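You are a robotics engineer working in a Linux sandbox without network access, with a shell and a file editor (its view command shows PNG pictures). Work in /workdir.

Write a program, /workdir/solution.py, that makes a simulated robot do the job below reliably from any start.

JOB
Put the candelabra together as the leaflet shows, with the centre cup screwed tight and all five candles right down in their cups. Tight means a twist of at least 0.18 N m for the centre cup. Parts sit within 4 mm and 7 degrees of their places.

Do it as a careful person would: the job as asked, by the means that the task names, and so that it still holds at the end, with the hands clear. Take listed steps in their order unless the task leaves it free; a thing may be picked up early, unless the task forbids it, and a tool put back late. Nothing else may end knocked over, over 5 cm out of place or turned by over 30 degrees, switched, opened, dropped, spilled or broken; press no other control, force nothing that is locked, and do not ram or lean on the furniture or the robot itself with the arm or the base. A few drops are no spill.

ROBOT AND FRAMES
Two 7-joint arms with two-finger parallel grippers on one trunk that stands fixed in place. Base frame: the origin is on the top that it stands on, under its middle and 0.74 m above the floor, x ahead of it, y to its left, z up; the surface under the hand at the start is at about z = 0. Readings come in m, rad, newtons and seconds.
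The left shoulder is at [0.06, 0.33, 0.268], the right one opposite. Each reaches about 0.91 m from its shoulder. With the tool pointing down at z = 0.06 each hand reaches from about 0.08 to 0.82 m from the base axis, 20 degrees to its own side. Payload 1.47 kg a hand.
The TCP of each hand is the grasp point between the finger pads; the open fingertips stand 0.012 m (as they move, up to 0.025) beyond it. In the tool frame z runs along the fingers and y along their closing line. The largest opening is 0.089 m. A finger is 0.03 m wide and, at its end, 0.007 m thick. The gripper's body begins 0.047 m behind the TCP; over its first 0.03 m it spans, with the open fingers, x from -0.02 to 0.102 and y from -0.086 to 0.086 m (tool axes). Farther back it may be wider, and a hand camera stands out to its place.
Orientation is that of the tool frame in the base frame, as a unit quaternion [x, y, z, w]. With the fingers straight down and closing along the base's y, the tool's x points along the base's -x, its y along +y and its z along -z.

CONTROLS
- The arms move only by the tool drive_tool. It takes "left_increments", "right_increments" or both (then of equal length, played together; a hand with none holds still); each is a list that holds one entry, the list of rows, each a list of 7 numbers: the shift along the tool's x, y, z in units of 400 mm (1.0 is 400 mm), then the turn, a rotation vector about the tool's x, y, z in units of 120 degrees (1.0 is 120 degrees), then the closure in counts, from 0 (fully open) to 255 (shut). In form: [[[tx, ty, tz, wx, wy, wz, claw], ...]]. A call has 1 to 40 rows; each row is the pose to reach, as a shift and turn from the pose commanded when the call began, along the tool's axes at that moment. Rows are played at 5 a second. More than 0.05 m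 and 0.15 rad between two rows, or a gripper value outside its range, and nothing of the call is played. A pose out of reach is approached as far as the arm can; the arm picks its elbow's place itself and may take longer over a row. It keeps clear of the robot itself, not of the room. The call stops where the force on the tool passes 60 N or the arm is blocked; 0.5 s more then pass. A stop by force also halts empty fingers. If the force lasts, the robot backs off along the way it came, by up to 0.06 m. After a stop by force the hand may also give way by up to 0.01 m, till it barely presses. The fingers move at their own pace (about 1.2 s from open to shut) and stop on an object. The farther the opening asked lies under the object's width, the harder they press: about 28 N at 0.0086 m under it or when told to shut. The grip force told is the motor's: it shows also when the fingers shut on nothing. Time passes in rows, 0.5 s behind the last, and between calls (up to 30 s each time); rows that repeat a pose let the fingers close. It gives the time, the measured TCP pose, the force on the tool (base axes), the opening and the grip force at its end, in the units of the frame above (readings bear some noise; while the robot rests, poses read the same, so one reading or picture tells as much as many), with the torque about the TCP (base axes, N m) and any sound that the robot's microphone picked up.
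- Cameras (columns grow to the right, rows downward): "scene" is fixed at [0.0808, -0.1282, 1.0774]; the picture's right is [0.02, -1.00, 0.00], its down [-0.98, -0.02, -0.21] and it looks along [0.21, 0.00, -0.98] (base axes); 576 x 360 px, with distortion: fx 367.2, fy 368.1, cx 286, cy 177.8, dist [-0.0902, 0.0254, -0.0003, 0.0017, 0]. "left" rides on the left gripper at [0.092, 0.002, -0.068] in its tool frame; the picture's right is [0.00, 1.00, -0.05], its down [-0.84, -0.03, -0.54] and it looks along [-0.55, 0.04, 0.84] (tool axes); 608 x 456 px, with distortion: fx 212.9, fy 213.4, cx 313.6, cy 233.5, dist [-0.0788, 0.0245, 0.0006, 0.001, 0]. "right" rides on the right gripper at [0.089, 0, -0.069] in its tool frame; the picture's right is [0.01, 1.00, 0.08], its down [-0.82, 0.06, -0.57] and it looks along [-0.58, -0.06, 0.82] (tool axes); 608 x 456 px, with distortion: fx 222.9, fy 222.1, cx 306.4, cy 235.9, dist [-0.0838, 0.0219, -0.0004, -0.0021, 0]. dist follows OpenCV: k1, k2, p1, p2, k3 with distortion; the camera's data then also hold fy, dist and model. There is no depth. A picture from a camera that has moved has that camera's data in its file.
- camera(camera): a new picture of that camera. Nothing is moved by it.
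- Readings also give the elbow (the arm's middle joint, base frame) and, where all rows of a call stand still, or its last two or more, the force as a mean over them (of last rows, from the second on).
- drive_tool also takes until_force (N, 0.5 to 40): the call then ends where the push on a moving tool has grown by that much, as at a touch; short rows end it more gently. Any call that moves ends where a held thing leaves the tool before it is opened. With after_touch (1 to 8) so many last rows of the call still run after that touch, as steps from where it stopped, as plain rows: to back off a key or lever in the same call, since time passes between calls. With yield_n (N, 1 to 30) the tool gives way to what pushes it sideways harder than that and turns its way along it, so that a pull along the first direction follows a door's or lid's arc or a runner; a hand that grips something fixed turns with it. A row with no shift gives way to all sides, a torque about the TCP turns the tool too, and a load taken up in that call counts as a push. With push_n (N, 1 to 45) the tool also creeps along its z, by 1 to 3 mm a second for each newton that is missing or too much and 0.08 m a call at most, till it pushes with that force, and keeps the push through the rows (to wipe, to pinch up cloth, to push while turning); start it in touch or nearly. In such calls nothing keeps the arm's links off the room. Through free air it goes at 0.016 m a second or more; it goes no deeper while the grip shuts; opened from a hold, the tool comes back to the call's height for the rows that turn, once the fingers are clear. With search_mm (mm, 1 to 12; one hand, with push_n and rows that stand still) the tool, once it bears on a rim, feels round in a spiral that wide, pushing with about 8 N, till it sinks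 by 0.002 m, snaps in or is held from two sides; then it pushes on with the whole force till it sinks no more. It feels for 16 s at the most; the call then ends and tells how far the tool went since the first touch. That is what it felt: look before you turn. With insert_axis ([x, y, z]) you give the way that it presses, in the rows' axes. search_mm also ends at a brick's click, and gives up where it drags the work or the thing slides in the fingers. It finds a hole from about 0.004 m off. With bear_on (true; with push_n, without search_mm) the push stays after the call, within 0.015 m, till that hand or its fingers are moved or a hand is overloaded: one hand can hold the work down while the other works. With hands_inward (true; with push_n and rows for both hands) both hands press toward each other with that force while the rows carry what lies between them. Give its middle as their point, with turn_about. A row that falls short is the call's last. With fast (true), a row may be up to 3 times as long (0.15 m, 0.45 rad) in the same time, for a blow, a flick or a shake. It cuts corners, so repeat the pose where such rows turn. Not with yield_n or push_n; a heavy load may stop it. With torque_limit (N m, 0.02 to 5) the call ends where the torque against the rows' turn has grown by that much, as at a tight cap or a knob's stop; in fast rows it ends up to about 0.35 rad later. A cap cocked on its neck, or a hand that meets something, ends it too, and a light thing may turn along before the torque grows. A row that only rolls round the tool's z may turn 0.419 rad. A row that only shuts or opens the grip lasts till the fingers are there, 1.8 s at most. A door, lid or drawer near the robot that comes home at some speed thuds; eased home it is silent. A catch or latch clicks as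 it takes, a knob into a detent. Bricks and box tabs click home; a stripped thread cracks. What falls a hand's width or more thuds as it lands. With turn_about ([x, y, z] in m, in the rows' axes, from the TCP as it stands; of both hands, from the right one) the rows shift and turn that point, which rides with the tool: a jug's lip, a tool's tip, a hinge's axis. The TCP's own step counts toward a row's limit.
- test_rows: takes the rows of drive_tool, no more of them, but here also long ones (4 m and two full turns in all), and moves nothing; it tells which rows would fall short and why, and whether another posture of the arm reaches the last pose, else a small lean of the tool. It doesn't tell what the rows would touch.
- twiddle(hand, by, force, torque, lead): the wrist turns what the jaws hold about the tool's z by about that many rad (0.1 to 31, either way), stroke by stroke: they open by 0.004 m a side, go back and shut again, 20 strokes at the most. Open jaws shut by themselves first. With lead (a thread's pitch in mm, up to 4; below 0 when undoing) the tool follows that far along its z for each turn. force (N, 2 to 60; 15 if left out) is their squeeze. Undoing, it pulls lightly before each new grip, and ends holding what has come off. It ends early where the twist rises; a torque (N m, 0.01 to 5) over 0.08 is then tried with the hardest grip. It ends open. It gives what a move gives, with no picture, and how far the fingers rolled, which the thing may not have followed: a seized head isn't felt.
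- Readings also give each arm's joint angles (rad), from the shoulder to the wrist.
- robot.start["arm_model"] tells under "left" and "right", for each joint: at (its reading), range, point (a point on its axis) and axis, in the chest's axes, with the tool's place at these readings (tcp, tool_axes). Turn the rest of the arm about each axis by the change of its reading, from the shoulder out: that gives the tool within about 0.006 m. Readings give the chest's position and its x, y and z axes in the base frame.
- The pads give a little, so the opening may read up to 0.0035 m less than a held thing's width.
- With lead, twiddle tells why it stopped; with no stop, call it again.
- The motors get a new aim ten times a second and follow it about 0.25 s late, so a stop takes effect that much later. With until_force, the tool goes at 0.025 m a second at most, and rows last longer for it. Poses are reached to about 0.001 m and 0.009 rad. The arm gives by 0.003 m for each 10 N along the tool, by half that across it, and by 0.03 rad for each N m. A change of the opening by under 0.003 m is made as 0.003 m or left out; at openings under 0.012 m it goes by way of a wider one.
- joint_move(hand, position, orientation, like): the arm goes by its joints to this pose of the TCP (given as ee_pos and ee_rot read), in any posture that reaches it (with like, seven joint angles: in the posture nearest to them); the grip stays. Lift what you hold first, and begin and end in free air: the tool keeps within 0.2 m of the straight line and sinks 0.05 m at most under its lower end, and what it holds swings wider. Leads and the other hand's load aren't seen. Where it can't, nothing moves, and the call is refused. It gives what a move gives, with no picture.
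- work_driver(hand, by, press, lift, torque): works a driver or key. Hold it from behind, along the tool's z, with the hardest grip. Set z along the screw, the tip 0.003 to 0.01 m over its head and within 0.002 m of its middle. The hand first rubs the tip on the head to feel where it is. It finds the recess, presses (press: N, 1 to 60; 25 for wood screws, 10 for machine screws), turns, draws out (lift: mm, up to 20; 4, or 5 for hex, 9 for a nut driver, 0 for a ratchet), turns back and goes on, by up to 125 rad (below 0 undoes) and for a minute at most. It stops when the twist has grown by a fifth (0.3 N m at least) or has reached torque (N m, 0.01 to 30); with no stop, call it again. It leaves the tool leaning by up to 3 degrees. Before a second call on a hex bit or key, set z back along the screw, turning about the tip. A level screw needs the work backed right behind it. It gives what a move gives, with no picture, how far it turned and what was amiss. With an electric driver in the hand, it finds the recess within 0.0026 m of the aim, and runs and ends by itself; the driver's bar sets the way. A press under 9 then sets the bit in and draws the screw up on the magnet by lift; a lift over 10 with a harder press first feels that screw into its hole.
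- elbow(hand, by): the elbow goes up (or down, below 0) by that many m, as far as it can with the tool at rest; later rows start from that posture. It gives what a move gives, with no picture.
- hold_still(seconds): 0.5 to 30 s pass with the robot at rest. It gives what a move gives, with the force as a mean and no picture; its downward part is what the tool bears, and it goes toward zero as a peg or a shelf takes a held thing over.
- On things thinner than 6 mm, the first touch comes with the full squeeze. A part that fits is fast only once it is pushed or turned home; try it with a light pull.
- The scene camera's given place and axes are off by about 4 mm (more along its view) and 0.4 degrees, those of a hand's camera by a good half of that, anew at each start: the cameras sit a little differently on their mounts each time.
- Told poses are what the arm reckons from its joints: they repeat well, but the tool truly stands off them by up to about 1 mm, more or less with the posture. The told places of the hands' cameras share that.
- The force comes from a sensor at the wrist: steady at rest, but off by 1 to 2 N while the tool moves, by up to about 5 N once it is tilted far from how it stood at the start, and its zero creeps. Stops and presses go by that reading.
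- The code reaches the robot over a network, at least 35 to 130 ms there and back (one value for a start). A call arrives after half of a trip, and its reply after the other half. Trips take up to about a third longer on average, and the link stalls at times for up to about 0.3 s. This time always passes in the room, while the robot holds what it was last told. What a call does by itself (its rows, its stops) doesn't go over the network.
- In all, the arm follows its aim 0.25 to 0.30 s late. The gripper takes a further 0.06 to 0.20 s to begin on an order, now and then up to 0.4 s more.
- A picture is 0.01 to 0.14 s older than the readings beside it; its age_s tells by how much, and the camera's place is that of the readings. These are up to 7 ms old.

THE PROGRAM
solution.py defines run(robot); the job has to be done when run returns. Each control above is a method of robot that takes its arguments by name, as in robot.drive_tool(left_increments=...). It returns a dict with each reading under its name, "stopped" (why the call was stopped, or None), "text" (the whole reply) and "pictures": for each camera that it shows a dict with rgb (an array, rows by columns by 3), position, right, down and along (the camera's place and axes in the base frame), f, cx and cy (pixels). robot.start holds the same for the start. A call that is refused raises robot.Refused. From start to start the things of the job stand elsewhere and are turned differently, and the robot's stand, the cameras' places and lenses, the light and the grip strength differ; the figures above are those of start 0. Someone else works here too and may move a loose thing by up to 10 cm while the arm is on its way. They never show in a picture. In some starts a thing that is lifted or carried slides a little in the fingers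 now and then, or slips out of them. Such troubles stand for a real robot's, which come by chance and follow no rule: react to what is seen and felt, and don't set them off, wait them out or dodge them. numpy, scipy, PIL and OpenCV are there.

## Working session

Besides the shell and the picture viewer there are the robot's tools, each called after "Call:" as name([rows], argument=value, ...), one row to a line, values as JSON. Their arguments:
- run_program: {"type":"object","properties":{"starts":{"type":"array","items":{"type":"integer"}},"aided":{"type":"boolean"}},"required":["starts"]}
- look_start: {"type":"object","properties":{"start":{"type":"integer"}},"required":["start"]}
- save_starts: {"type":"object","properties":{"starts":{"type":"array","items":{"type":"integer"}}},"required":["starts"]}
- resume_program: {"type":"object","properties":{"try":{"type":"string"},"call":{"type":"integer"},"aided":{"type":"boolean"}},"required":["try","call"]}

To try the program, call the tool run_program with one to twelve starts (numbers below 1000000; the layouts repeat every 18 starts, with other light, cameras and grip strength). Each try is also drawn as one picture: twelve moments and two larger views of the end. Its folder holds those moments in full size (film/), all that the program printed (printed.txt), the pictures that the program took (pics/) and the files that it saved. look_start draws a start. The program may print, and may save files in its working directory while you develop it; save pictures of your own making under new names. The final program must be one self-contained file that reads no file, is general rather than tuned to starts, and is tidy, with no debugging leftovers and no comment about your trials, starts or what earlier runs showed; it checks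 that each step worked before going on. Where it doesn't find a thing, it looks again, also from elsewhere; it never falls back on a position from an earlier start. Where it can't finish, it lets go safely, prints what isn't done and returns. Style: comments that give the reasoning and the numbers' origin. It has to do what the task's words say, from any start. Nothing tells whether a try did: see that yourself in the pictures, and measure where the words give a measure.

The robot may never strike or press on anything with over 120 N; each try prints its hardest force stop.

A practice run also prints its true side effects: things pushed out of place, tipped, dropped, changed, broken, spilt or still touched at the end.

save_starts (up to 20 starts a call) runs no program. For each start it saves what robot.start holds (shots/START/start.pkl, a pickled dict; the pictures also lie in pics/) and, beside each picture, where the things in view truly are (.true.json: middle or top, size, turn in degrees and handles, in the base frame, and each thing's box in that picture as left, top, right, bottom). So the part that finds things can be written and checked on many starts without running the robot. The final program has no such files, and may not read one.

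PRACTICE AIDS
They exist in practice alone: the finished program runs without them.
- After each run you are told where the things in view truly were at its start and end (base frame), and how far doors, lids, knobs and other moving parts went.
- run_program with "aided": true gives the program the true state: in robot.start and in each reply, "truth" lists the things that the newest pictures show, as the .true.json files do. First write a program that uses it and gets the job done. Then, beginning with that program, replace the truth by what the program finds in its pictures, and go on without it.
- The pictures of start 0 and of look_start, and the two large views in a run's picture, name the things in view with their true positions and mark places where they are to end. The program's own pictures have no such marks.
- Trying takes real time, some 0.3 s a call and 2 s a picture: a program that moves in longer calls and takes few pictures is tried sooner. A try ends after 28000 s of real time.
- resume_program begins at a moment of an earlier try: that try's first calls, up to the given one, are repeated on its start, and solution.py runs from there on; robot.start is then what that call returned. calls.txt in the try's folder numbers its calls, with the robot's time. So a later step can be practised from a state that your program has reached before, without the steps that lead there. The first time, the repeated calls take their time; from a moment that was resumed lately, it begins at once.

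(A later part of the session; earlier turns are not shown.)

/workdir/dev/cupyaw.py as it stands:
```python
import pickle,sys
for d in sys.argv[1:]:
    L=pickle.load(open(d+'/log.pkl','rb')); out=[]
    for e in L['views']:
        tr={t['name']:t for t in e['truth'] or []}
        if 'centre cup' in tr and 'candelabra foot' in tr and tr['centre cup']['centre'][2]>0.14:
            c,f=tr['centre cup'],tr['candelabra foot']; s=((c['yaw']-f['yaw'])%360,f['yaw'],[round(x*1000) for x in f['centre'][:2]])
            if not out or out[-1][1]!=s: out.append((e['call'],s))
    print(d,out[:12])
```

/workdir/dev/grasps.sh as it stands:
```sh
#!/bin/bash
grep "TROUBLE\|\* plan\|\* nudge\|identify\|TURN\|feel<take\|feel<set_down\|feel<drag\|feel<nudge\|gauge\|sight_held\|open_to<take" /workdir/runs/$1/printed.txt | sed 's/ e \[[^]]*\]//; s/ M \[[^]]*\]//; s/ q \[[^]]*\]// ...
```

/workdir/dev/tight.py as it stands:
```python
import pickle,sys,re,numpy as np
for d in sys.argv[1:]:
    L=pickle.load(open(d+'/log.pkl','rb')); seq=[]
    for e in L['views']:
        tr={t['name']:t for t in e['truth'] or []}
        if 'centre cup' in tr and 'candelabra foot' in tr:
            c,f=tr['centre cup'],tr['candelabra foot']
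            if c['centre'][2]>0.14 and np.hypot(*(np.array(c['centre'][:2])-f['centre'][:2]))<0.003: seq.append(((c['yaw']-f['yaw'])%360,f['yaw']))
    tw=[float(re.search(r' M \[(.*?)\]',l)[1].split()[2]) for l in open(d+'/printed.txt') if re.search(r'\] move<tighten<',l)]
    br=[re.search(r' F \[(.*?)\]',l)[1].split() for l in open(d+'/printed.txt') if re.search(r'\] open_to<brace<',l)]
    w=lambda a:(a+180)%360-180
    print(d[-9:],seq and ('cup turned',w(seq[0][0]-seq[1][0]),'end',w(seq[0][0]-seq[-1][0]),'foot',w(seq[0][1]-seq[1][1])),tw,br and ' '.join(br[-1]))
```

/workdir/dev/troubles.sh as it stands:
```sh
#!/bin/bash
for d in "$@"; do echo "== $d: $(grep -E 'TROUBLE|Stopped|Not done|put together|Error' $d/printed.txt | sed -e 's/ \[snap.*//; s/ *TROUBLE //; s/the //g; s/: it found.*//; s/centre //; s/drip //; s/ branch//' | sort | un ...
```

Call:
run_program(starts=[400,401,402,403,404,405,406,407,408,409,410,411], aided=true)

```text
start 400: the program ran to its end; ended at 993 s after 420 calls; force stops 0; side effects: none; picture: runs/044_start400/film.png
truly, at the start (base frame, m): long branch middle [0.546, 0.1, 0.02], turned 59.0 degrees; spacer bead middle [0.562, -0.118, 0.01], turned 119.0 degrees; short branch middle [0.322, -0.117, 0.02], turned -133.0 degrees; drip pan middle [0.519, 0.22, 0.005], turned 72.0 degrees; drip pan middle [0.279, 0.221, 0.005], turned -86.0 degrees; drip pan middle [0.667, 0.272, 0.005], turned -52.0 degrees; drip pan middle [0.548, 0.396, 0.005], turned -3.0 degrees; red candle middle [0.227, 0.103, 0.053], turned 32.0 degrees; red candle middle [0.181, 0.065, 0.053], turned -21.0 degrees; red candle middle [0.242, 0.038, 0.053], turned -19.0 degrees; red candle middle [0.196, 0.0, 0.053],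 turned 37.0 degrees; centre cup middle [0.29, 0.125, 0.022], turned -122.0 degrees; candelabra foot middle [0.437, 0.132, 0.08], turned -97.0 degrees; candle holder block middle [0.2, 0.042, 0.011], turned -141.0 degrees; wax taper tin middle [0.326, -0.322, 0.065], turned -156.0 degrees
truly, at the end (base frame, m): long branch middle [0.437, 0.132, 0.115], turned 81.0 degrees; spacer bead middle [0.437, 0.132, 0.121], turned 133.0 degrees; short branch middle [0.437, 0.132, 0.153], turned -9.0 degrees; drip pan middle [0.418, 0.019, 0.118], turned -73.0 degrees; drip pan middle [0.456, 0.246, 0.118], turned -49.0 degrees; drip pan middle [0.522, 0.119, 0.156], turned -16.0 degrees; drip pan middle [0.354, 0.145, 0.156], turned -102.0 degrees; red candle middle [0.418, 0.019, 0.166], turned 113.0 degrees; red candle middle [0.521, 0.119, 0.204], turned 105.0 degrees; red candle middle [0.437, 0.132, 0.224], turned -22.0 degrees; red candle middle [0.456, 0.246, 0.166], turned -140.0 degrees; red candle middle [0.354, 0.146, 0.205], turned 96.0 degrees; centre cup middle [0.437, 0.132, 0.171], turned -105.0 degrees; wax taper tin middle [0.326, -0.322, 0.065], turned -156.0 degrees; silver polish tin middle [0.184, -0.47, 0.05], turned -101.0 degrees
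                                                                                                                                                                                                                                                                                                                                                                                                                                                                                                                                                                                                                                                                                                                                                                                                                                                                                                                                                                                                                                                                                                                                                                                                                                                                                                                                                                                                                                                                                                                                                                                                                                                                                                                                                                                                                                                                                                                                                                                                                                                                                                                                                                                                                                                                                                                                                                                                                                                                                                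                                                                        
cpu 216 calls 420 views 93

start 401: the program ran to its end; ended at 1072 s after 444 calls; force stops 0; side effects: none; picture: runs/044_start401/film.png
truly, at the start (base frame, m): long branch middle [0.599, 0.157, 0.015], turned 44.0 degrees; spacer bead middle [0.385, 0.225, 0.005], turned 91.0 degrees; short branch middle [0.403, -0.141, 0.015], turned 67.0 degrees; drip pan middle [0.204, 0.233, -0.001], turned -156.0 degrees; drip pan middle [0.433, 0.049, -0.001], turned 130.0 degrees; drip pan middle [0.474, 0.256, -0.001], turned -135.0 degrees; drip pan middle [0.455, 0.165, -0.001], turned 88.0 degrees; red candle middle [0.198, -0.054, 0.048], turned -37.0 degrees; red candle middle [0.161, -0.101, 0.048], turned -159.0 degrees; red candle middle [0.123, -0.148, 0.048], turned -179.0 degrees; red candle middle [0.226, -0.115, 0.048], turned 140.0 degrees; red candle middle [0.189, -0.162, 0.048], turned 6.0 degrees; centre cup middle [0.319, -0.063, 0.017], turned -112.0 degrees; candelabra foot middle [0.325, 0.072, 0.074], turned -91.0 degrees; candle holder block middle [0.184, -0.12, 0.006], turned -128.0 degrees; wax taper tin middle [0.261, -0.414, 0.06], turned -110.0 degrees
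truly, at the end (base frame, m): long branch middle [0.325, 0.072, 0.11], turned -3.0 degrees; spacer bead middle [0.325, 0.073, 0.116], turned 111.0 degrees; short branch middle [0.325, 0.072, 0.148], turned 87.0 degrees; drip pan middle [0.32, -0.012, 0.15], turned -52.0 degrees; drip pan middle [0.44, 0.067, 0.112], turned 64.0 degrees; drip pan middle [0.33, 0.157, 0.15], turned -138.0 degrees; drip pan middle [0.21, 0.078, 0.112], turned -117.0 degrees; red candle middle [0.441, 0.066, 0.161], turned 5.0 degrees; red candle middle [0.321, -0.013, 0.199], turned 108.0 degrees; red candle middle [0.326, 0.072, 0.219], turned 156.0 degrees; red candle middle [0.211, 0.077, 0.161], turned -133.0 degrees; red candle middle [0.33, 0.157, 0.199], turned 26.0 degrees; centre cup middle [0.325, 0.072, 0.166], turned -105.0 degrees; wax taper tin middle [0.261, -0.414, 0.06], turned -110.0 degrees; silver polish tin middle [0.241, -0.525, 0.045], turned -162.0 degrees
                                                                                                                                                                                                                                                                                                                                                                                                                                                                                                                                                                                                                                                                                                                                                                                                                                                                                                                                                                                                                                                                                                                                                                                                                                                                                                                                                                                                                                                                            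                                                                                                                                                                                                                                                                                                                                                                                                                                                                                                                                                                                                                                                                                                                                                                                                                                                                                                                                                                                                                                                                                            
cpu 213 calls 444 views 94

start 402: the program ran to its end; ended at 1119 s after 479 calls; force stops 0; side effects: none; picture: runs/044_start402/film.png
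truly, at the start (base frame, m): long branch middle [0.67, 0.14, 0.012], turned -133.0 degrees; spacer bead middle [0.558, 0.243, 0.002], turned -90.0 degrees; short branch middle [0.363, -0.254, 0.012], turned 103.0 degrees; drip pan middle [0.405, 0.291, -0.003], turned 85.0 degrees; drip pan middle [0.539, 0.384, -0.003], turned -92.0 degrees; drip pan middle [0.263, 0.199, -0.003], turned 70.0 degrees; drip pan middle [0.468, -0.119, -0.003], turned -167.0 degrees; red candle middle [0.198, 0.014, 0.045], turned -59.0 degrees; red candle middle [0.148, -0.018, 0.045], turned -50.0 degrees; red candle middle [0.097, -0.051, 0.045], turned 149.0 degrees; red candle middle [0.206, -0.052, 0.045], turned 152.0 degrees; red candle middle [0.155, -0.085, 0.045], turned 36.0 degrees; centre cup middle [0.218, 0.086, 0.008], turned 158.0 degrees; candelabra foot middle [0.393, 0.087, 0.072], turned -105.0 degrees; wax taper tin middle [0.332, -0.41, 0.057], turned -104.0 degrees; candle holder block middle [0.164, -0.043, 0.003], turned -147.0 degrees
truly, at the end (base frame, m): long branch middle [0.393, 0.086, 0.107], turned 74.0 degrees; spacer bead middle [0.394, 0.087, 0.113], turned -107.0 degrees; short branch middle [0.393, 0.086, 0.145], turned 164.0 degrees; drip pan middle [0.361, -0.025, 0.11], turned -85.0 degrees; drip pan middle [0.312, 0.11, 0.148], turned -40.0 degrees; drip pan middle [0.425, 0.197, 0.11], turned 77.0 degrees; drip pan middle [0.475, 0.062, 0.148], turned -180.0 degrees; red candle middle [0.425, 0.195, 0.159], turned 150.0 degrees; red candle middle [0.475, 0.062, 0.197], turned 0.0 degrees; red candle middle [0.393, 0.086, 0.216], turned 96.0 degrees; red candle middle [0.361, -0.025, 0.158], turned -44.0 degrees; red candle middle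 [0.312, 0.11, 0.196], turned -3.0 degrees; centre cup middle [0.393, 0.086, 0.163], turned -28.0 degrees; wax taper tin middle [0.332, -0.41, 0.057], turned -104.0 degrees; silver polish tin middle [0.209, -0.455, 0.042], turned 171.0 degrees
                                                                                                                                                                                                                                                                                                                                                                                                                                                                                                                                                                                                                                                                                                                                                                                                                                                                                                                                                                                                                                                                                                                                                                                                                                                                                                                                                                                                                                                                                                                                                                                                                                                                                                                                                                                                                                                                                                                                                                                                                                                                                                                                                                                                                                            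                                                                                                                                                                                                                                                                                                                           
cpu 246 calls 479 views 109

start 403: the program ran to its end; ended at 1487 s after 641 calls; force stops 0; side effects: none; picture: runs/044_start403/film.png
truly, at the start (base frame, m): long branch middle [0.473, 0.219, 0.016], turned -132.0 degrees; spacer bead middle [0.538, 0.377, 0.006], turned 32.0 degrees; short branch middle [0.258, -0.051, 0.016], turned 71.0 degrees; drip pan middle [0.453, 0.031, 0.0], turned 152.0 degrees; drip pan middle [0.255, 0.501, 0.0], turned 136.0 degrees; drip pan middle [0.447, 0.338, 0.0], turned -128.0 degrees; drip pan middle [0.365, 0.281, 0.0], turned -56.0 degrees; red candle middle [0.102, 0.203, 0.049], turned -133.0 degrees; red candle middle [0.069, 0.153, 0.049], turned -131.0 degrees; red candle middle [0.037, 0.102, 0.049], turned 179.0 degrees; red candle middle [0.136, 0.145, 0.049], turned -178.0 degrees; red candle middle [0.104, 0.095, 0.049], turned 79.0 degrees; centre cup middle [0.243, 0.265, 0.018], turned -94.0 degrees; candelabra foot middle [0.298, 0.182, 0.076], turned -162.0 degrees; candle holder block middle [0.095, 0.136, 0.007], turned -123.0 degrees; leaflet middle [0.702, 0.256, 0.128], turned -128.0 degrees
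truly, at the end (base frame, m): long branch middle [0.298, 0.183, 0.111], turned -68.0 degrees; spacer bead middle [0.298, 0.183, 0.117], turned 54.0 degrees; short branch middle [0.298, 0.183, 0.149], turned -158.0 degrees; drip pan middle [0.377, 0.215, 0.151], turned 16.0 degrees; drip pan middle [0.22, 0.151, 0.151], turned 1.0 degrees; drip pan middle [0.34, 0.077, 0.113], turned 51.0 degrees; drip pan middle [0.256, 0.291, 0.113], turned 79.0 degrees; red candle middle [0.34, 0.075, 0.162], turned -136.0 degrees; red candle middle [0.219, 0.151, 0.2], turned 49.0 degrees; red candle middle [0.299, 0.183, 0.22], turned -102.0 degrees; red candle middle [0.255, 0.291, 0.162], turned -66.0 degrees; red candle middle [0.376, 0.216, 0.2], turned -34.0 degrees; centre cup middle [0.298, 0.183, 0.167], turned 0.0 degrees; wax taper tin middle [0.301, -0.365, 0.061], turned -80.0 degrees; silver polish tin middle [0.203, -0.43, 0.046], turned -114.0 degrees
                                                                                                                                                                                                                                                                                                                                                                                                                                                                                                                                                                                                                                                                                                                                                                                                                                                                                                                                                                                                                                                                                                                                                                                                                                                                                                                                                                                                                                                                                   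                                                                                                                                                                                                                                                                                                                                                                                                                                                                                                                                                                                                                                                                                                                                                                                                                                                                                                                                                                                                                                                                                    
cpu 304 calls 639 views 136

start 404: the program ran to its end; ended at 1264 s after 521 calls; force stops 0; side effects: none; picture: runs/044_start404/film.png
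truly, at the start (base frame, m): long branch middle [0.477, 0.19, 0.016], turned -95.0 degrees; spacer bead middle [0.077, -0.06, 0.006], turned 62.0 degrees; short branch middle [0.571, -0.275, 0.016], turned 130.0 degrees; drip pan middle [0.188, -0.052, 0.001], turned 19.0 degrees; drip pan middle [0.358, -0.038, 0.001], turned -116.0 degrees; drip pan middle [0.607, -0.137, 0.001], turned -104.0 degrees; drip pan middle [0.358, 0.117, 0.001], turned -112.0 degrees; red candle middle [0.253, -0.29, 0.049], turned 27.0 degrees; red candle middle [0.226, -0.344, 0.049], turned 67.0 degrees; red candle middle [0.199, -0.398, 0.049], turned -75.0 degrees; red candle middle [0.293, -0.344, 0.049], turned -72.0 degrees; red candle middle [0.266, -0.398, 0.049], turned -26.0 degrees; centre cup middle [0.433, -0.279, 0.012], turned 59.0 degrees; candle holder block middle [0.253, -0.357, 0.007], turned -117.0 degrees; candelabra foot middle [0.387, -0.156, 0.076], turned -135.0 degrees; leaflet middle [0.666, 0.158, 0.128], turned -84.0 degrees
truly, at the end (base frame, m): long branch middle [0.387, -0.157, 0.111], turned 135.0 degrees; spacer bead middle [0.387, -0.157, 0.117], turned 84.0 degrees; short branch middle [0.387, -0.157, 0.149], turned -135.0 degrees; drip pan middle [0.446, -0.096, 0.152], turned -138.0 degrees; drip pan middle [0.468, -0.238, 0.114], turned 108.0 degrees; drip pan middle [0.306, -0.075, 0.114], turned 166.0 degrees; drip pan middle [0.327, -0.217, 0.152], turned 135.0 degrees; red candle middle [0.469, -0.239, 0.163], turned 51.0 degrees; red candle middle [0.447, -0.097, 0.2], turned -112.0 degrees; red candle middle [0.387, -0.159, 0.221], turned -116.0 degrees; red candle middle [0.306, -0.077, 0.163], turned -43.0 degrees; red candle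 middle [0.327, -0.217, 0.2], turned 39.0 degrees; centre cup middle [0.387, -0.157, 0.167], turned 163.0 degrees; candle holder block middle [0.253, -0.357, 0.007], turned -117.0 degrees; leaflet middle [0.666, 0.158, 0.128], turned -84.0 degrees; wadding tin middle [0.667, 0.443, 0.021], turned -84.0 degrees
                                                                                                                                                                                                                                                                                                                                                                                                                                                                                                                                                                                                                                                                                                                                                                                                                                                                                                                                                                                                                                                                                                                                                                                                                                                                                                                                                                                                                                                                                                                                                                                                                                                                                                                                                                                                                                                                                                                                                                                                                                                                                                                                                                        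                                                                                                                                                                                                                                                                                                                                                                                               
cpu 243 calls 521 views 108

start 405: the program ran to its end; ended at 1079 s after 462 calls; force stops 0; side effects: none; picture: runs/044_start405/film.png
truly, at the start (base frame, m): long branch middle [0.466, -0.055, 0.015], turned 2.0 degrees; spacer bead middle [0.265, 0.199, 0.005], turned -25.0 degrees; short branch middle [0.562, 0.256, 0.015], turned 56.0 degrees; drip pan middle [0.175, 0.156, -0.001], turned -162.0 degrees; drip pan middle [0.28, 0.368, -0.001], turned -171.0 degrees; drip pan middle [0.425, 0.382, -0.001], turned -42.0 degrees; drip pan middle [0.377, 0.227, -0.001], turned -124.0 degrees; red candle middle [0.176, -0.046, 0.048], turned -104.0 degrees; red candle middle [0.152, -0.101, 0.048], turned -107.0 degrees; red candle middle [0.128, -0.156, 0.048], turned -37.0 degrees; red candle middle [0.219, -0.097, 0.048], turned -10.0 degrees; red candle middle [0.195, -0.152, 0.048], turned -37.0 degrees; centre cup middle [0.258, 0.046, 0.011], turned 146.0 degrees; candelabra foot middle [0.353, 0.121, 0.075], turned -119.0 degrees; wax taper tin middle [0.372, -0.335, 0.06], turned -170.0 degrees; candle holder block middle [0.179, -0.113, 0.006], turned -114.0 degrees
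truly, at the end (base frame, m): long branch middle [0.351, 0.126, 0.11], turned -124.0 degrees; spacer bead middle [0.35, 0.126, 0.116], turned -102.0 degrees; short branch middle [0.351, 0.126, 0.148], turned -32.0 degrees; drip pan middle [0.286, 0.031, 0.112], turned -84.0 degrees; drip pan middle [0.423, 0.082, 0.15], turned 90.0 degrees; drip pan middle [0.279, 0.17, 0.15], turned -73.0 degrees; drip pan middle [0.416, 0.221, 0.112], turned -159.0 degrees; red candle middle [0.415, 0.221, 0.161], turned -70.0 degrees; red candle middle [0.423, 0.081, 0.199], turned -137.0 degrees; red candle middle [0.352, 0.126, 0.219], turned -68.0 degrees; red candle middle [0.285, 0.03, 0.161], turned -158.0 degrees; red candle middle [0.279, 0.17, 0.199], turned -113.0 degrees; centre cup middle [0.351, 0.126, 0.166], turned 96.0 degrees; wax taper tin middle [0.372, -0.335, 0.06], turned -170.0 degrees
                                                                                                                                                                                                                                                                                                                                                                                                                                                                                                                                                                                                                                                                                                                                                                                                                                                                                                                                                                                                                                                                                                                                                                                                                                                                                                                                                                                                                                                                                                                                               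                                                                                                                                                                                                                                                                                                                                                                                                                                                                                                                                                                                                                                                                                                                                                                                                                                                                                                                                                                                                                        
cpu 247 calls 462 views 107

start 406: the program ran to its end; ended at 1655 s after 754 calls; force stops 0; side effects: none; picture: runs/044_start406/film.png
truly, at the start (base frame, m): long branch middle [0.55, 0.266, 0.017], turned -124.0 degrees; spacer bead middle [0.195, 0.0, 0.007], turned -54.0 degrees; short branch middle [0.512, -0.011, 0.017], turned 129.0 degrees; drip pan middle [0.235, 0.275, 0.002], turned 73.0 degrees; drip pan middle [0.405, 0.382, 0.002], turned -155.0 degrees; drip pan middle [0.485, 0.548, 0.002], turned 114.0 degrees; drip pan middle [0.59, 0.483, 0.002], turned 71.0 degrees; red candle middle [0.129, 0.177, 0.05], turned 85.0 degrees; red candle middle [0.082, 0.139, 0.05], turned -134.0 degrees; red candle middle [0.035, 0.102, 0.05], turned 128.0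 degrees; red candle middle [0.143, 0.111, 0.05], turned -5.0 degrees; red candle middle [0.096, 0.073, 0.05], turned 87.0 degrees; centre cup middle [0.347, 0.038, 0.019], turned -131.0 degrees; candelabra foot middle [0.368, 0.195, 0.077], turned -113.0 degrees; candle holder block middle [0.1, 0.116, 0.008], turned -141.0 degrees; leaflet middle [0.732, 0.184, 0.129], turned -136.0 degrees
truly, at the end (base frame, m): long branch middle [0.368, 0.195, 0.112], turned -25.0 degrees; spacer bead middle [0.368, 0.195, 0.118], turned -12.0 degrees; short branch middle [0.368, 0.195, 0.15], turned 65.0 degrees; drip pan middle [0.472, 0.146, 0.115], turned -160.0 degrees; drip pan middle [0.264, 0.245, 0.115], turned -90.0 degrees; drip pan middle [0.331, 0.118, 0.153], turned 132.0 degrees; drip pan middle [0.404, 0.271, 0.153], turned -67.0 degrees; red candle middle [0.264, 0.244, 0.163], turned -41.0 degrees; red candle middle [0.405, 0.272, 0.201], turned -69.0 degrees; red candle middle [0.368, 0.195, 0.221], turned -10.0 degrees; red candle middle [0.472, 0.146, 0.163], turned 9.0 degrees; red candle middle [0.331, 0.118, 0.201], turned 128.0 degrees; centre cup middle [0.368, 0.195, 0.168], turned -44.0 degrees; silver polish tin middle [0.285, -0.441, 0.047], turned 172.0 degrees; wax taper tin middle [0.364, -0.346, 0.062], turned -132.0 degrees
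                                                                                                                                                                                                                                                                                                                                                                                                                                                                                                                                                                                                                                                                                                                                                                                                                                                                                                                                                                                                                                                                                                                                                                                                                                                                                                                                                                                                                                                                                                                                                                                                                                                                                                                                                                                                                                                                                                                                                                                                                                                                                                                                                                                                                                                                                                                                                                                                                                                                                                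                                                                       
cpu 359 calls 738 views 162

start 407: the program ran to its end; ended at 998 s after 420 calls; force stops 0; side effects: none; picture: runs/044_start407/film.png
truly, at the start (base frame, m): long branch middle [0.538, 0.135, 0.019], turned -123.0 degrees; spacer bead middle [0.284, 0.275, 0.009], turned -78.0 degrees; short branch middle [0.41, -0.132, 0.019], turned -178.0 degrees; drip pan middle [0.353, 0.307, 0.003], turned -149.0 degrees; drip pan middle [0.508, 0.323, 0.003], turned -35.0 degrees; drip pan middle [0.435, 0.149, 0.003], turned 130.0 degrees; drip pan middle [0.467, 0.252, 0.003], turned 84.0 degrees; red candle middle [0.13, -0.061, 0.052], turned 77.0 degrees; red candle middle [0.093, -0.108, 0.052], turned 124.0 degrees; red candle middle [0.056, -0.155, 0.052], turned 155.0 degrees; red candle middle [0.159, -0.122, 0.052], turned -55.0 degrees; red candle middle [0.122, -0.169, 0.052], turned -61.0 degrees; centre cup middle [0.225, 0.026, 0.021], turned -106.0 degrees; candelabra foot middle [0.335, 0.094, 0.079], turned -102.0 degrees; leaflet middle [0.7, 0.026, 0.131], turned -134.0 degrees; candle holder block middle [0.117, -0.127, 0.01], turned -128.0 degrees
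truly, at the end (base frame, m): long branch middle [0.336, 0.094, 0.114], turned -13.0 degrees; spacer bead middle [0.335, 0.094, 0.12], turned 66.0 degrees; short branch middle [0.336, 0.094, 0.152], turned 76.0 degrees; drip pan middle [0.357, 0.177, 0.154], turned -6.0 degrees; drip pan middle [0.315, 0.012, 0.154], turned 131.0 degrees; drip pan middle [0.224, 0.121, 0.116], turned -86.0 degrees; drip pan middle [0.448, 0.068, 0.116], turned 3.0 degrees; red candle middle [0.225, 0.121, 0.165], turned 42.0 degrees; red candle middle [0.356, 0.177, 0.203], turned -160.0 degrees; red candle middle [0.336, 0.094, 0.223], turned -128.0 degrees; red candle middle [0.448, 0.068, 0.165], turned 113.0 degrees; red candle middle [0.315, 0.011, 0.203], turned -30.0 degrees; centre cup middle [0.336, 0.094, 0.17], turned 170.0 degrees; wax taper tin middle [0.214, -0.418, 0.064], turned -84.0 degrees; silver polish tin middle [0.19, -0.544, 0.049], turned -173.0 degrees
                                                                                                                                                                                                                                                                                                                                                                                                                                                                                                                                                                                                                                                                                                                                                                                                                                                                                                                                                                                                                                                                                                                                                                                                                                                                                                                                                                                                                                                                           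                                                                                                                                                                                                                                                                                                                                                                                                                                                                                                                                                                                                                                                                                                                                                                                                                                                                                                                                                                                                                                                                                             
cpu 221 calls 420 views 94

start 408: the program ran to its end; ended at 981 s after 416 calls; force stops 0; side effects: none; picture: runs/044_start408/film.png
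truly, at the start (base frame, m): long branch middle [0.626, 0.25, 0.018], turned -146.0 degrees; spacer bead middle [0.521, 0.395, 0.008], turned 9.0 degrees; short branch middle [0.415, -0.139, 0.018], turned -76.0 degrees; drip pan middle [0.245, 0.12, 0.002], turned 137.0 degrees; drip pan middle [0.482, 0.513, 0.002], turned -172.0 degrees; drip pan middle [0.589, 0.46, 0.002], turned 114.0 degrees; drip pan middle [0.396, 0.289, 0.002], turned 19.0 degrees; red candle middle [0.276, 0.016, 0.051], turned -144.0 degrees; red candle middle [0.233, -0.025, 0.051], turned 92.0 degrees; red candle middle [0.189, -0.066, 0.051], turned -163.0 degrees; red candle middle [0.296, -0.048, 0.051], turned -42.0 degrees; red candle middle [0.252, -0.089, 0.051], turned 98.0 degrees; centre cup middle [0.43, 0.011, 0.02], turned -134.0 degrees; candle holder block middle [0.253, -0.047, 0.009], turned -137.0 degrees; candelabra foot middle [0.406, 0.147, 0.077], turned -70.0 degrees; wax taper tin middle [0.454, -0.362, 0.063], turned -82.0 degrees
truly, at the end (base frame, m): long branch middle [0.407, 0.147, 0.112], turned -161.0 degrees; spacer bead middle [0.406, 0.147, 0.118], turned 73.0 degrees; short branch middle [0.407, 0.147, 0.15], turned -71.0 degrees; drip pan middle [0.515, 0.185, 0.115], turned -69.0 degrees; drip pan middle [0.38, 0.227, 0.153], turned 117.0 degrees; drip pan middle [0.434, 0.066, 0.153], turned -48.0 degrees; drip pan middle [0.298, 0.109, 0.115], turned -6.0 degrees; red candle middle [0.298, 0.109, 0.164], turned 55.0 degrees; red candle middle [0.434, 0.066, 0.201], turned 20.0 degrees; red candle middle [0.407, 0.147, 0.221], turned -143.0 degrees; red candle middle [0.515, 0.185, 0.164], turned 135.0 degrees; red candle middle [0.38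, 0.227, 0.201], turned 5.0 degrees; centre cup middle [0.407, 0.147, 0.168], turned -89.0 degrees; silver polish tin middle [0.363, -0.502, 0.048], turned -156.0 degrees; wax taper tin middle [0.454, -0.362, 0.063], turned -82.0 degrees
                                                                                                                                                                                                                                                                                                                                                                                                                                                                                                                                                                                                                                                                                                                                                                                                                                                                                                                                                                                                                                                                                                                                                                                                                                                                                                                                                                                                                                                                                                                                                                                                                                                                                                                                                                                                                                                                                                                                                                                                                                                                                                                                                                                                                                                  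                                                                                                                                                                                                                                                                                                                      
cpu 222 calls 416 views 96

start 409: the program ran to its end; ended at 1096 s after 473 calls; force stops 0; side effects: none; picture: runs/044_start409/film.png
truly, at the start (base frame, m): long branch middle [0.607, 0.245, 0.017], turned -148.0 degrees; spacer bead middle [0.493, 0.035, 0.007], turned 17.0 degrees; short branch middle [0.407, -0.109, 0.017], turned -122.0 degrees; drip pan middle [0.506, 0.449, 0.002], turned -82.0 degrees; drip pan middle [0.63, 0.336, 0.002], turned 123.0 degrees; drip pan middle [0.426, 0.324, 0.002], turned 111.0 degrees; drip pan middle [0.593, 0.514, 0.002], turned 43.0 degrees; red candle middle [0.224, 0.048, 0.05], turned 80.0 degrees; red candle middle [0.176, 0.012, 0.05], turned -169.0 degrees; red candle middle [0.128, -0.024, 0.05], turned 167.0 degrees; red candle middle [0.236, -0.018, 0.05], turned 37.0 degrees; red candle middle [0.187, -0.054, 0.05], turned 103.0 degrees; centre cup middle [0.282, 0.11, 0.013], turned -148.0 degrees; candelabra foot middle [0.403, 0.166, 0.077], turned -166.0 degrees; candle holder block middle [0.194, -0.012, 0.008], turned -143.0 degrees
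truly, at the end (base frame, m): long branch middle [0.404, 0.166, 0.112], turned 13.0 degrees; spacer bead middle [0.404, 0.166, 0.118], turned 97.0 degrees; short branch middle [0.404, 0.166, 0.15], turned -77.0 degrees; drip pan middle [0.385, 0.249, 0.153], turned -137.0 degrees; drip pan middle [0.292, 0.14, 0.115], turned -113.0 degrees; drip pan middle [0.517, 0.191, 0.115], turned 146.0 degrees; drip pan middle [0.423, 0.083, 0.153], turned -124.0 degrees; red candle middle [0.516, 0.191, 0.163], turned -65.0 degrees; red candle middle [0.385, 0.249, 0.201], turned -22.0 degrees; red candle middle [0.404, 0.166, 0.221], turned -137.0 degrees; red candle middle [0.293, 0.14, 0.163], turned -63.0 degrees; red candle middle [0.423, 0.083, 0.201], turned -132.0 degrees; centre cup middle [0.404, 0.166, 0.168], turned -154.0 degrees; wax taper tin middle [0.31, -0.363, 0.062], turned -151.0 degrees; silver polish tin middle [0.194, -0.429, 0.047], turned 172.0 degrees
                                                                                                                                                                                                                                                                                                                                                                                                                                                                                                                                                                                                                                                                                                                                                                                                                                                                                                                                                                                                                                                                                                                                                                                                                                                                                                                                                                                                                                                                    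                                                                                                                                                                                                                                                                                                                                                                                                                                                                                                                                                                                                                                                                                                                                                                                                                                                                                                                                                                                                                                                                                                   
cpu 248 calls 473 views 113

start 410: the program ran to its end; ended at 1287 s after 520 calls; force stops 0; side effects: none; picture: runs/044_start410/film.png
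truly, at the start (base frame, m): long branch middle [0.474, -0.023, 0.011], turned 75.0 degrees; spacer bead middle [0.215, -0.269, 0.001], turned -16.0 degrees; short branch middle [0.454, -0.392, 0.011], turned -175.0 degrees; drip pan middle [0.397, -0.063, -0.004], turned 129.0 degrees; drip pan middle [0.232, 0.029, -0.004], turned -65.0 degrees; drip pan middle [0.495, -0.249, -0.004], turned 151.0 degrees; drip pan middle [0.379, 0.143, -0.004], turned 90.0 degrees; red candle middle [0.217, -0.396, 0.044], turned -9.0 degrees; red candle middle [0.213, -0.456, 0.044], turned 168.0 degrees; red candle middle [0.208, -0.515, 0.044], turned -52.0 degrees; red candle middle [0.275, -0.43, 0.044], turned -19.0 degrees; red candle middle [0.27, -0.49, 0.044], turned -92.0 degrees; centre cup middle [0.191, -0.162, 0.007], turned 73.0 degrees; candelabra foot middle [0.369, -0.259, 0.071], turned -67.0 degrees; leaflet middle [0.699, -0.035, 0.123], turned -95.0 degrees; candle holder block middle [0.243, -0.458, 0.002], turned -95.0 degrees
truly, at the end (base frame, m): long branch middle [0.371, -0.258, 0.106], turned 108.0 degrees; spacer bead middle [0.372, -0.258, 0.112], turned 46.0 degrees; short branch middle [0.371, -0.258, 0.144], turned -162.0 degrees; drip pan middle [0.336, -0.148, 0.109], turned 169.0 degrees; drip pan middle [0.452, -0.232, 0.146], turned -48.0 degrees; drip pan middle [0.406, -0.368, 0.108], turned 122.0 degrees; drip pan middle [0.29, -0.284, 0.146], turned 152.0 degrees; red candle middle [0.336, -0.148, 0.157], turned 166.0 degrees; red candle middle [0.452, -0.232, 0.195], turned -42.0 degrees; red candle middle [0.371, -0.258, 0.215], turned -81.0 degrees; red candle middle [0.406, -0.368, 0.157], turned -113.0 degrees; red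 candle middle [0.29, -0.284, 0.195], turned 83.0 degrees; centre cup middle [0.371, -0.258, 0.162], turned 92.0 degrees; candle holder block middle [0.243, -0.458, 0.002], turned -95.0 degrees
                                                                                                                                                                                                                                                                                                                                                                                                                                                                                                                                                                                                                                                                                                                                                                                                                                                                                                                                                                                                                                                                                                                                                                                                                                                                                                                                                                                                                                                                                                                                                                                                                                                                                                                                                                                                                                                                                                                                                                                                                                                                                                                                                                                                                                                                                              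                                                                                                                                                                                                                                                                         
cpu 272 calls 520 views 102

start 411: the program ran to its end; ended at 1178 s after 518 calls; force stops 0; side effects: none; picture: runs/044_start411/film.png
truly, at the start (base frame, m): long branch middle [0.585, 0.228, 0.012], turned -129.0 degrees; spacer bead middle [0.271, 0.312, 0.002], turned -80.0 degrees; short branch middle [0.331, -0.186, 0.012], turned 111.0 degrees; drip pan middle [0.412, 0.258, -0.003], turned -40.0 degrees; drip pan middle [0.559, 0.407, -0.003], turned -20.0 degrees; drip pan middle [0.39, -0.044, -0.003], turned 8.0 degrees; drip pan middle [0.384, 0.396, -0.003], turned 111.0 degrees; red candle middle [0.195, 0.007, 0.045], turned -156.0 degrees; red candle middle [0.152, -0.035, 0.045], turned -108.0 degrees; red candle middle [0.108, -0.077, 0.045], turned 28.0 degrees; red candle middle [0.215, -0.057, 0.045], turned -50.0 degrees; red candle middle [0.172, -0.099, 0.045], turned -96.0 degrees; centre cup middle [0.246, 0.115, 0.014], turned -109.0 degrees; candelabra foot middle [0.375, 0.105, 0.072], turned -120.0 degrees; candle holder block middle [0.172, -0.056, 0.003], turned -136.0 degrees; leaflet middle [0.728, 0.128, 0.124], turned -135.0 degrees
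truly, at the end (base frame, m): long branch middle [0.379, 0.104, 0.107], turned 148.0 degrees; spacer bead middle [0.379, 0.104, 0.113], turned -90.0 degrees; short branch middle [0.379, 0.104, 0.145], turned 58.0 degrees; drip pan middle [0.282, 0.166, 0.109], turned -47.0 degrees; drip pan middle [0.424, 0.175, 0.147], turned 84.0 degrees; drip pan middle [0.476, 0.042, 0.11], turned -24.0 degrees; drip pan middle [0.334, 0.031, 0.147], turned 77.0 degrees; red candle middle [0.476, 0.042, 0.158], turned 37.0 degrees; red candle middle [0.334, 0.032, 0.196], turned -79.0 degrees; red candle middle [0.38, 0.104, 0.216], turned 40.0 degrees; red candle middle [0.283, 0.165, 0.158], turned -83.0 degrees; red candle middle [0.424, 0.176, 0.196], turned -104.0 degrees; centre cup middle [0.379, 0.104, 0.163], turned -90.0 degrees; wax taper tin middle [0.341, -0.406, 0.057], turned -175.0 degrees; silver polish tin middle [0.319, -0.526, 0.042], turned -75.0 degrees
                                                                                                                                                                                                                                                                                                                                                                                                                                                                                                                                                                                                                                                                                                                                                                                                                                                                                                                                                                                                                                                                                                                                                                                                                                                                                                                                                                                                                                                                          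                                                                                                                                                                                                                                                                                                                                                                                                                                                                                                                                                                                                                                                                                                                                                                                                                                                                                                                                                                                                                                                                                             
cpu 255 calls 518 views 124
```

```bash
cd /workdir; dev/troubles.sh runs/044_start* | sed 's/1 The candelabra is put together.;/OK /; s/== runs.044_start//' | cut -c1-330; python3 dev/tight.py runs/044_* | cut -c1-150; python3 dev/cupyaw.py runs/044_* | cut -c1-170
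```

```text
400: OK 4 no free way for right hand; | centre carry,
401: OK  | drip carry,centre carry,
402: OK 1 candle does not sit in its place; | centre carry,centre carry,candle carry,
403: OK 1 candle does not sit in its place;2 no free way for right hand;2 right arm refused a move; | centre carry,candle carry,candle carry,bead carry,drip carry,candle carry,candle carry,candle carry,
404: OK 2 no free way for left hand; | centre carry,bead carry,candle carry,candle carry,
405: OK  | centre carry,centre carry,drip carry,
406: OK 1 no way to place of candle;16 right arm refused a move;3 right hand was held up; | drip carry,drip carry,candle carry,candle carry,candle carry,candle carry,
407: OK  | candle carry,candle carry,
408: OK  | centre carry,drip carry,
409: OK 1 cup is not where it was; | centre carry,centre carry,centre carry,
410: OK 1 no free way for left hand; | centre carry,candle carry,candle carry,candle carry,candle carry,candle carry,
411: OK 1 pan is not between fingers as it should be;1 pan slipped out of right hand;1 short slipped out of left hand; | centre carry,
_start400 ('cup turned', 18.0, 'end', 18.0, 'foot', 0.0) [-0.01, 0.13, 0.16, 0.2, 0.2, 0.27, 0.33] -2.8 -0.3 0.3
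_start401 ('cup turned', 20.0, 'end', 20.0, 'foot', 0.0) [-0.01, 0.09, 0.1, 0.16, 0.23, 0.21, 0.26, 0.31] 0.1 -0.1 0.3
_start402 ('cup turned', 24.0, 'end', 24.0, 'foot', 0.0) [0.01, 0.11, 0.16, 0.15, 0.23, 0.22, 0.25, 0.3, 0.32] -0.2 -0.9 1.1
_start403 ('cup turned', 18.0, 'end', 18.0, 'foot', 0.0) [0.02, 0.18, 0.17, 0.23, 0.24, 0.29, 0.34] 0.7 -1.3 1.2
_start404 ('cup turned', 14.0, 'end', 11.0, 'foot', 0.0) [-0.02, 0.15, 0.18, 0.22, 0.24, 0.27] 0.1 -1.4 1.
_start405 ('cup turned', 17.0, 'end', 17.0, 'foot', 0.0) [-0.01, 0.16, 0.16, 0.22, 0.23, 0.27, 0.31] 3.3 -0.6 0.5
_start406 ('cup turned', 26.0, 'end', 25.0, 'foot', 0.0) [0.01, 0.14, 0.16, 0.2, 0.21, 0.21, 0.26, 0.22, 0.33, 0.37] -1.6 -0.7 -0.3
_start407 ('cup turned', 26.0, 'end', 26.0, 'foot', 0.0) [0.0, 0.11, 0.13, 0.15, 0.16, 0.17, 0.2, 0.25, 0.27, 0.31] -2. 1.2 0.9
_start408 ('cup turned', 21.0, 'end', 20.0, 'foot', 0.0) [0.0, 0.14, 0.12, 0.19, 0.19, 0.25, 0.27, 0.31] 0.3 -0.2 0.2
_start409 ('cup turned', 20.0, 'end', 20.0, 'foot', 0.0) [0.0, 0.14, 0.17, 0.19, 0.22, 0.25, 0.29, 0.32] -0.4 -0.3 -0.4
_start410 ('cup turned', 18.0, 'end', 18.0, 'foot', 0.0) [0.01, 0.16, 0.18, 0.22, 0.25, 0.27, 0.31] 2. -1.7 0.5
_start411 ('cup turned', 17.0, 'end', 17.0, 'foot', 0.0) [0.01, 0.16, 0.19, 0.24, 0.24, 0.29, 0.35] -0.2 -1. 0.8
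runs/044_start400 [(178, (11.0, -97.0, [437, 132])), (213, (353.0, -97.0, [438, 132])), (338, (353.0, -98.0, [437, 132]))]
runs/044_start401 [(198, (3.0, -91.0, [325, 72])), (209, (6.0, -91.0, [325, 72])), (234, (346.0, -91.0, [325, 72]))]
runs/044_start402 [(218, (100.0, -105.0, [393, 87])), (220, (101.0, -105.0, [393, 87])), (255, (77.0, -105.0, [393, 87])), (300, (78.0, -105.0, [393, 87])), (384, (77.0, 
runs/044_start403 [(241, (178.0, -161.0, [298, 183])), (254, (179.0, -161.0, [298, 183])), (274, (161.0, -161.0, [298, 183]))]
runs/044_start404 [(195, (313.0, -134.0, [388, -157])), (207, (310.0, -134.0, [387, -157])), (228, (296.0, -134.0, [387, -156])), (251, (296.0, -135.0, [387, -156])), (27
runs/044_start405 [(239, (235.0, -122.0, [350, 126])), (250, (236.0, -122.0, [350, 126])), (270, (219.0, -122.0, [350, 126])), (373, (219.0, -123.0, [350, 126])), (392, (
runs/044_start406 [(175, (96.0, -113.0, [368, 195])), (177, (95.0, -113.0, [368, 195])), (211, (69.0, -113.0, [368, 195])), (645, (69.0, -114.0, [368, 195])), (684, (70.0
runs/044_start407 [(152, (298.0, -102.0, [335, 94])), (187, (272.0, -102.0, [335, 94])), (310, (272.0, -102.0, [336, 94]))]
runs/044_start408 [(166, (1.0, -70.0, [406, 147])), (177, (2.0, -70.0, [406, 147])), (203, (341.0, -70.0, [406, 147])), (347, (342.0, -71.0, [406, 147])), (385, (341.0, -
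runs/044_start409 [(247, (31.0, -166.0, [404, 166])), (258, (32.0, -166.0, [404, 166])), (280, (12.0, -166.0, [404, 166])), (297, (11.0, -166.0, [404, 166])), (316, (12.0
runs/044_start410 [(186, (180.0, -73.0, [371, -257])), (197, (180.0, -72.0, [370, -257])), (220, (162.0, -72.0, [370, -257])), (289, (162.0, -72.0, [371, -257])), (353, (
runs/044_start411 [(217, (48.0, -121.0, [377, 103])), (228, (48.0, -121.0, [377, 104])), (251, (31.0, -121.0, [377, 104])), (425, (31.0, -121.0, [378, 103])), (465, (31.0
```

```bash
cd /workdir && grep -m2 'refused a move' runs/044_start406/printed.txt | cut -c1-400; grep -m1 'refused a move' runs/044_start403/printed.txt | cut -c1-400; grep -n -E 'TROUBLE|\* plan' runs/044_start406/printed.txt | sed 's/refused a move.*\[snap/refused [snap/' | cut -c1-130 | sed -n '/TROUBLE/,$p' | head -40
```

```text
  TROUBLE the right arm refused a move: it found no way there; nothing moved [snap 12]
  TROUBLE the right arm refused a move: it found no way there; nothing moved [snap 13]
  TROUBLE the right arm refused a move: it found no way there; nothing moved [snap 16]
413:  TROUBLE the right arm refused [snap 12]
414:  TROUBLE the right arm refused [snap 13]
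415:  TROUBLE no way to the place of the candle [snap 14]
460:* plan #8 candle left slant -0 cost 0.06 from [ 0.34  0.   -0.  ]/0 to [0.47 0.15 0.11]/0 fit (2.3s)
486:* plan #9 candle right slant -12 cost 0.91 from [0.13 0.18 0.  ]/0 to [0.26 0.24 0.11]/0 fit (2.0s)
496:  TROUBLE the right hand was held up [snap 18]
499:  TROUBLE the right arm refused [snap 20]
500:  TROUBLE the right arm refused [snap 21]
501:  TROUBLE the right arm refused [snap 22]
502:  TROUBLE the right arm refused [snap 23]
541:* plan #9 candle right slant -12 cost 0.94 from [ 0.13  0.17 -0.  ]/2 to [0.26 0.24 0.11]/0 fit (2.0s)
552:  TROUBLE the right hand was held up [snap 25]
555:  TROUBLE the right arm refused [snap 27]
556:  TROUBLE the right arm refused [snap 28]
557:  TROUBLE the right arm refused [snap 29]
558:  TROUBLE the right arm refused [snap 30]
595:* plan #9 candle right slant -12 cost 1.23 from [ 0.13  0.17 -0.  ]/1 to [0.26 0.24 0.11]/0 fit (1.8s)
603:  TROUBLE the right arm refused [snap 32]
640:* plan #9 candle right slant -12 cost 1.35 from [ 0.13  0.17 -0.  ]/1 to [0.26 0.24 0.11]/0 fit (1.9s)
651:  TROUBLE the right hand was held up [snap 35]
654:  TROUBLE the right arm refused [snap 37]
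655:  TROUBLE the right arm refused [snap 38]
656:  TROUBLE the right arm refused [snap 39]
657:  TROUBLE the right arm refused [snap 40]
694:* plan #9 candle right slant 12 cost 1.32 from [ 0.13  0.17 -0.  ]/2 to [0.26 0.24 0.11]/0 fit (2.1s)
696:  TROUBLE the right arm refused [snap 42]
734:* plan #9 candle right slant 41 cost 1.28 from [ 0.13  0.17 -0.  ]/2 to [ 0.34  0.   -0.  ]/0 carry (6.9s)
752:* plan #9 candle right slant -0 cost 0.11 from [ 0.34  0.   -0.  ]/0 to [0.26 0.24 0.11]/0 fit (2.3s)
784:* plan #10 candle right slant -41 cost 1.43 from [0.08 0.14 0.  ]/0 to [ 0.34  0.   -0.  ]/0 carry (6.8s)
805:* plan #10 candle left slant -0 cost 0.11 from [ 0.34  0.   -0.  ]/0 to [0.4  0.27 0.15]/0 fit (2.2s)
837:* plan #11 candle right slant -22 cost 1.13 from [0.09 0.07 0.  ]/0 to [ 0.3  -0.04 -0.  ]/0 carry (7.1s)
859:* plan #11 candle left slant -0 cost 0.15 from [ 0.3  -0.04 -0.  ]/0 to [0.33 0.12 0.15]/0 fit (2.1s)
888:* plan #12 candle right slant 41 cost 1.41 from [0.03 0.1  0.  ]/0 to [ 0.3  -0.04 -0.  ]/0 carry (6.8s)
910:* plan #12 candle left slant -0 cost 0.13 from [ 0.3  -0.04 -0.  ]/0 to [0.37 0.19 0.17]/0 fit (2.1s)
```

```bash
cd /workdir && (sed -n '404,420p;486,512p' runs/044_start406/printed.txt) | sed -e 's/ M \[[^]]*\]//' -e 's/ e \[[^]]*\]//' -e 's/ t [0-9.]* / /' -e 's/  */ /g' | cut -c1-420
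```

```text
 [312] travel<park<make_room l [289.7 330.1 480.3] yaw -88.2 lean 0.2 F [ 0.3 -0.3 0.6] op 74.0 q [-0. -0.7 0. 1.9 0. 1.9 1.6] 
 [313] travel<take<pick r [ 334.8 -103.4 267.3] yaw 179.1 lean 0.0 F [-1. -1.1 0. ] op 41.2 q [ 0.7 -0.4 0. 2.3 0. 1.2 0.7] 
 [314] travel<take<pick r [142.6 110.3 143.6] yaw -89.8 lean 0.1 F [-0.7 -0.3 0.3] op 41.2 q [ 1.2 0. 0.2 2.3 -0. 0.8 -0.2] 
 [315] look 71 right
* track candle 0.65 err [-0.4 -1.1 1.3] tilt 0.0/0 (0.1s)
 [316] feel<take<pick r [142.1 109.1 83.2] yaw -90.0 lean 0.3 F [-0.5 -0.5 0.1] op 41.2 q [ 1.3 0.2 0. 2.3 -0. 0.7 -0.2] 
 [317] open_to<take<pick r [142.4 109.5 84.7] yaw -90.0 lean 0.3 F [-0.7 -0.5 0.3] op 20.8 q [ 1.3 0.2 0. 2.3 -0. 0.7 -0.2] 
 [318] move<pick<advance r [142.8 109.7 144.4] yaw -90.0 lean 0.3 F [-0.7 -0.4 -0.1] op 20.8 q [ 1.3 0. 0.1 2.3 0. 0.8 -0.2] 
 [319] travel<park<make_room l [275.5 408.8 480. ] yaw -68.2 lean 0.4 F [ 0.4 -0.1 0.9] op 74.0 q [-0.4 -0.7 0. 1.9 0. 1.9 1.6] 
 TROUBLE the right arm refused a move: it found no way there; nothing moved [snap 12]
 TROUBLE the right arm refused a move: it found no way there; nothing moved [snap 13]
 TROUBLE no way to the place of the candle [snap 14]
* ==== recover candle after call 319 [snap 15]
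 [320] feel<free_hands<recover r [142.6 109.8 159.2] yaw -90.0 lean 0.3 F [-0.4 -0.3 0.1] op 20.8 q [ 1.3 0. 0.1 2.2 0. 0.9 -0.2] 
 [321] travel<park<make_room l [289.5 329.4 480. ] yaw -88.5 lean 0.1 F [0.4 0.1 0.8] op 74.0 q [-0. -0.7 0. 1.9 0. 1.9 1.6] 
 [322] travel<set_down<put_away r [142.6 109.4 170.1] yaw -90.0 lean 0.3 F [-0.3 -0.4 -0.3] op 20.8 q [ 1.3 -0. 0.1 2.2 0. 0.9 -0.2] 
 [323] travel<set_down<put_away r [340.5 -0.6 170.1] yaw -0.2 lean 0.4 F [-0.6 -0.4 -0.2] op 20.8 q [ 1. -0. -0.2 2.3 -0. 0.9 -2.3] 
* plan #9 candle right slant -12 cost 0.91 from [0.13 0.18 0. ]/0 to [0.26 0.24 0.11]/0 fit (2.0s)
 [375] open_to<take<pick r [ 290.1 -330.1 480.1] yaw -180.0 lean 0.2 F [-0.4 -0.5 0.2] op 40.8 q [-0. -0.7 0. 1.9 0. 1.9 -0. ] 
 [376] travel<park<make_room l [275.3 408.7 339.9] yaw 108.3 lean 0.4 F [ 0.2 -0.1 0.6] op 41.6 q [-0.3 -0.9 -0. 2.4 -0. 1.6 -1.6] 
 [377] travel<take<pick r [365. -51.2 342. ] yaw 172.6 lean 7.7 F [-0.6 -0.3 0.5] op 41.2 q [ 0.6 -0.2 0. 2. 0.1 1.4 0.8] 
 [378] travel<take<pick r [143.8 168.6 145.6] yaw 157.4 lean 11.9 F [-0.6 -0.7 0.2] op 41.2 q [1.3 0.2 0. 2.1 0.3 0.9 1.6] 
 [379] look 86 right
* track candle 0.83 err [ 0.4 -1.1 1.3] tilt 0.0/0 (0.1s)
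 [380] feel<take<pick r [134. 174.1 86.3] yaw 157.5 lean 11.9 F [-0.3 -0.3 0.5] op 40.8 q [1.3 0.3 0.1 2.1 0.3 0.7 1.5] 
 [381] open_to<take<pick r [133.6 174.1 87.6] yaw 157.4 lean 11.8 F [ 0.2 -1. 2.6] op 20.8 q [1.3 0.3 0.1 2.1 0.3 0.7 1.5] 
 [382] move<pick<advance r [133.3 174.1 135.3] yaw 157.4 lean 11.9 F [-0.8 -0.9 -0.2] op 20.8 q [1.3 0.2 0.1 2.1 0.3 0.8 1.6] 
 TROUBLE the right hand was held up [snap 18]
* ==== recover candle after call 382 [snap 19]
 [383] feel<free_hands<recover r [133. 174. 136.3] yaw 157.5 lean 11.9 F [-0.6 -0.3 -0.2] op 20.8 q [1.3 0.2 0.1 2.1 0.3 0.8 1.6] 
 TROUBLE the right arm refused a move: it found no way there; nothing moved [snap 20]
 TROUBLE the right arm refused a move: it found no way there; nothing moved [snap 21]
 TROUBLE the right arm refused a move: it found no way there; nothing moved [snap 22]
 TROUBLE the right arm refused a move: it found no way there; nothing moved [snap 23]
 [384] feel<put_away<free_hands r [133.4 174.6 87.5] yaw 157.4 lean 11.9 F [-0.7 -1.1 1.3] op 20.8 q [1.3 0.3 0.1 2.1 0.3 0.7 1.5] STOP stopped in row 14 (right hand): the force on the tool changed by as mu 
 [385] open_to<let_go<put_away r [133.4 174.6 87.5] yaw 157.4 lean 11.9 F [-0.7 -0.8 0.3] op 41.6 q [1.3 0.3 0.1 2.1 0.3 0.7 1.5] 
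 [386] move<let_go<put_away r [146.6 168.4 155.8] yaw 157.4 lean 11.9 F [-0.2 -1.1 0.3] op 41.6 q [1.3 0.2 0.1 2.1 0.2 0.9 1.6] 
 [387] travel<park<make_room r [ 360.8 -221.1 339.6] yaw -160.0 lean 0.2 F [-0.5 -0.6 0.1] op 41.6 q [ 0.3 -0.5 0. 2.2 0. 1.5 -0. ] 
 [388] travel<look_at<<genexpr> l [433.5 191.6 330.5] yaw 180.0 lean 0.1 F [-0.1 0.1 0.7] op 41.6 q [ 0.3 -0.3 0. 2. 0. 1.4 0.3] 
 [389] open_to<look_at<<genexpr> l [433.4 192. 330.4] yaw 180.0 lean 0.1 F [0. 0.4 0.3] op 88.8 q [ 0.3 -0.3 0. 2. 0. 1.4 0.3] 
 [390] look 87 left
 [391] travel<look_at<<genexpr> l [302.7 196.4 330.3] yaw 0.1 lean 0.3 F [0.3 0. 0.2] op 88.8 q [ 0.5 -0.7 -0. 2.3 -0. 1.5 -2.6] 
 [392] look 88 left
* track foot 0.66 err [ 0.9 -0.6 0.8] yaw -2.0 tilt 0.0/0 (0.4s)
```

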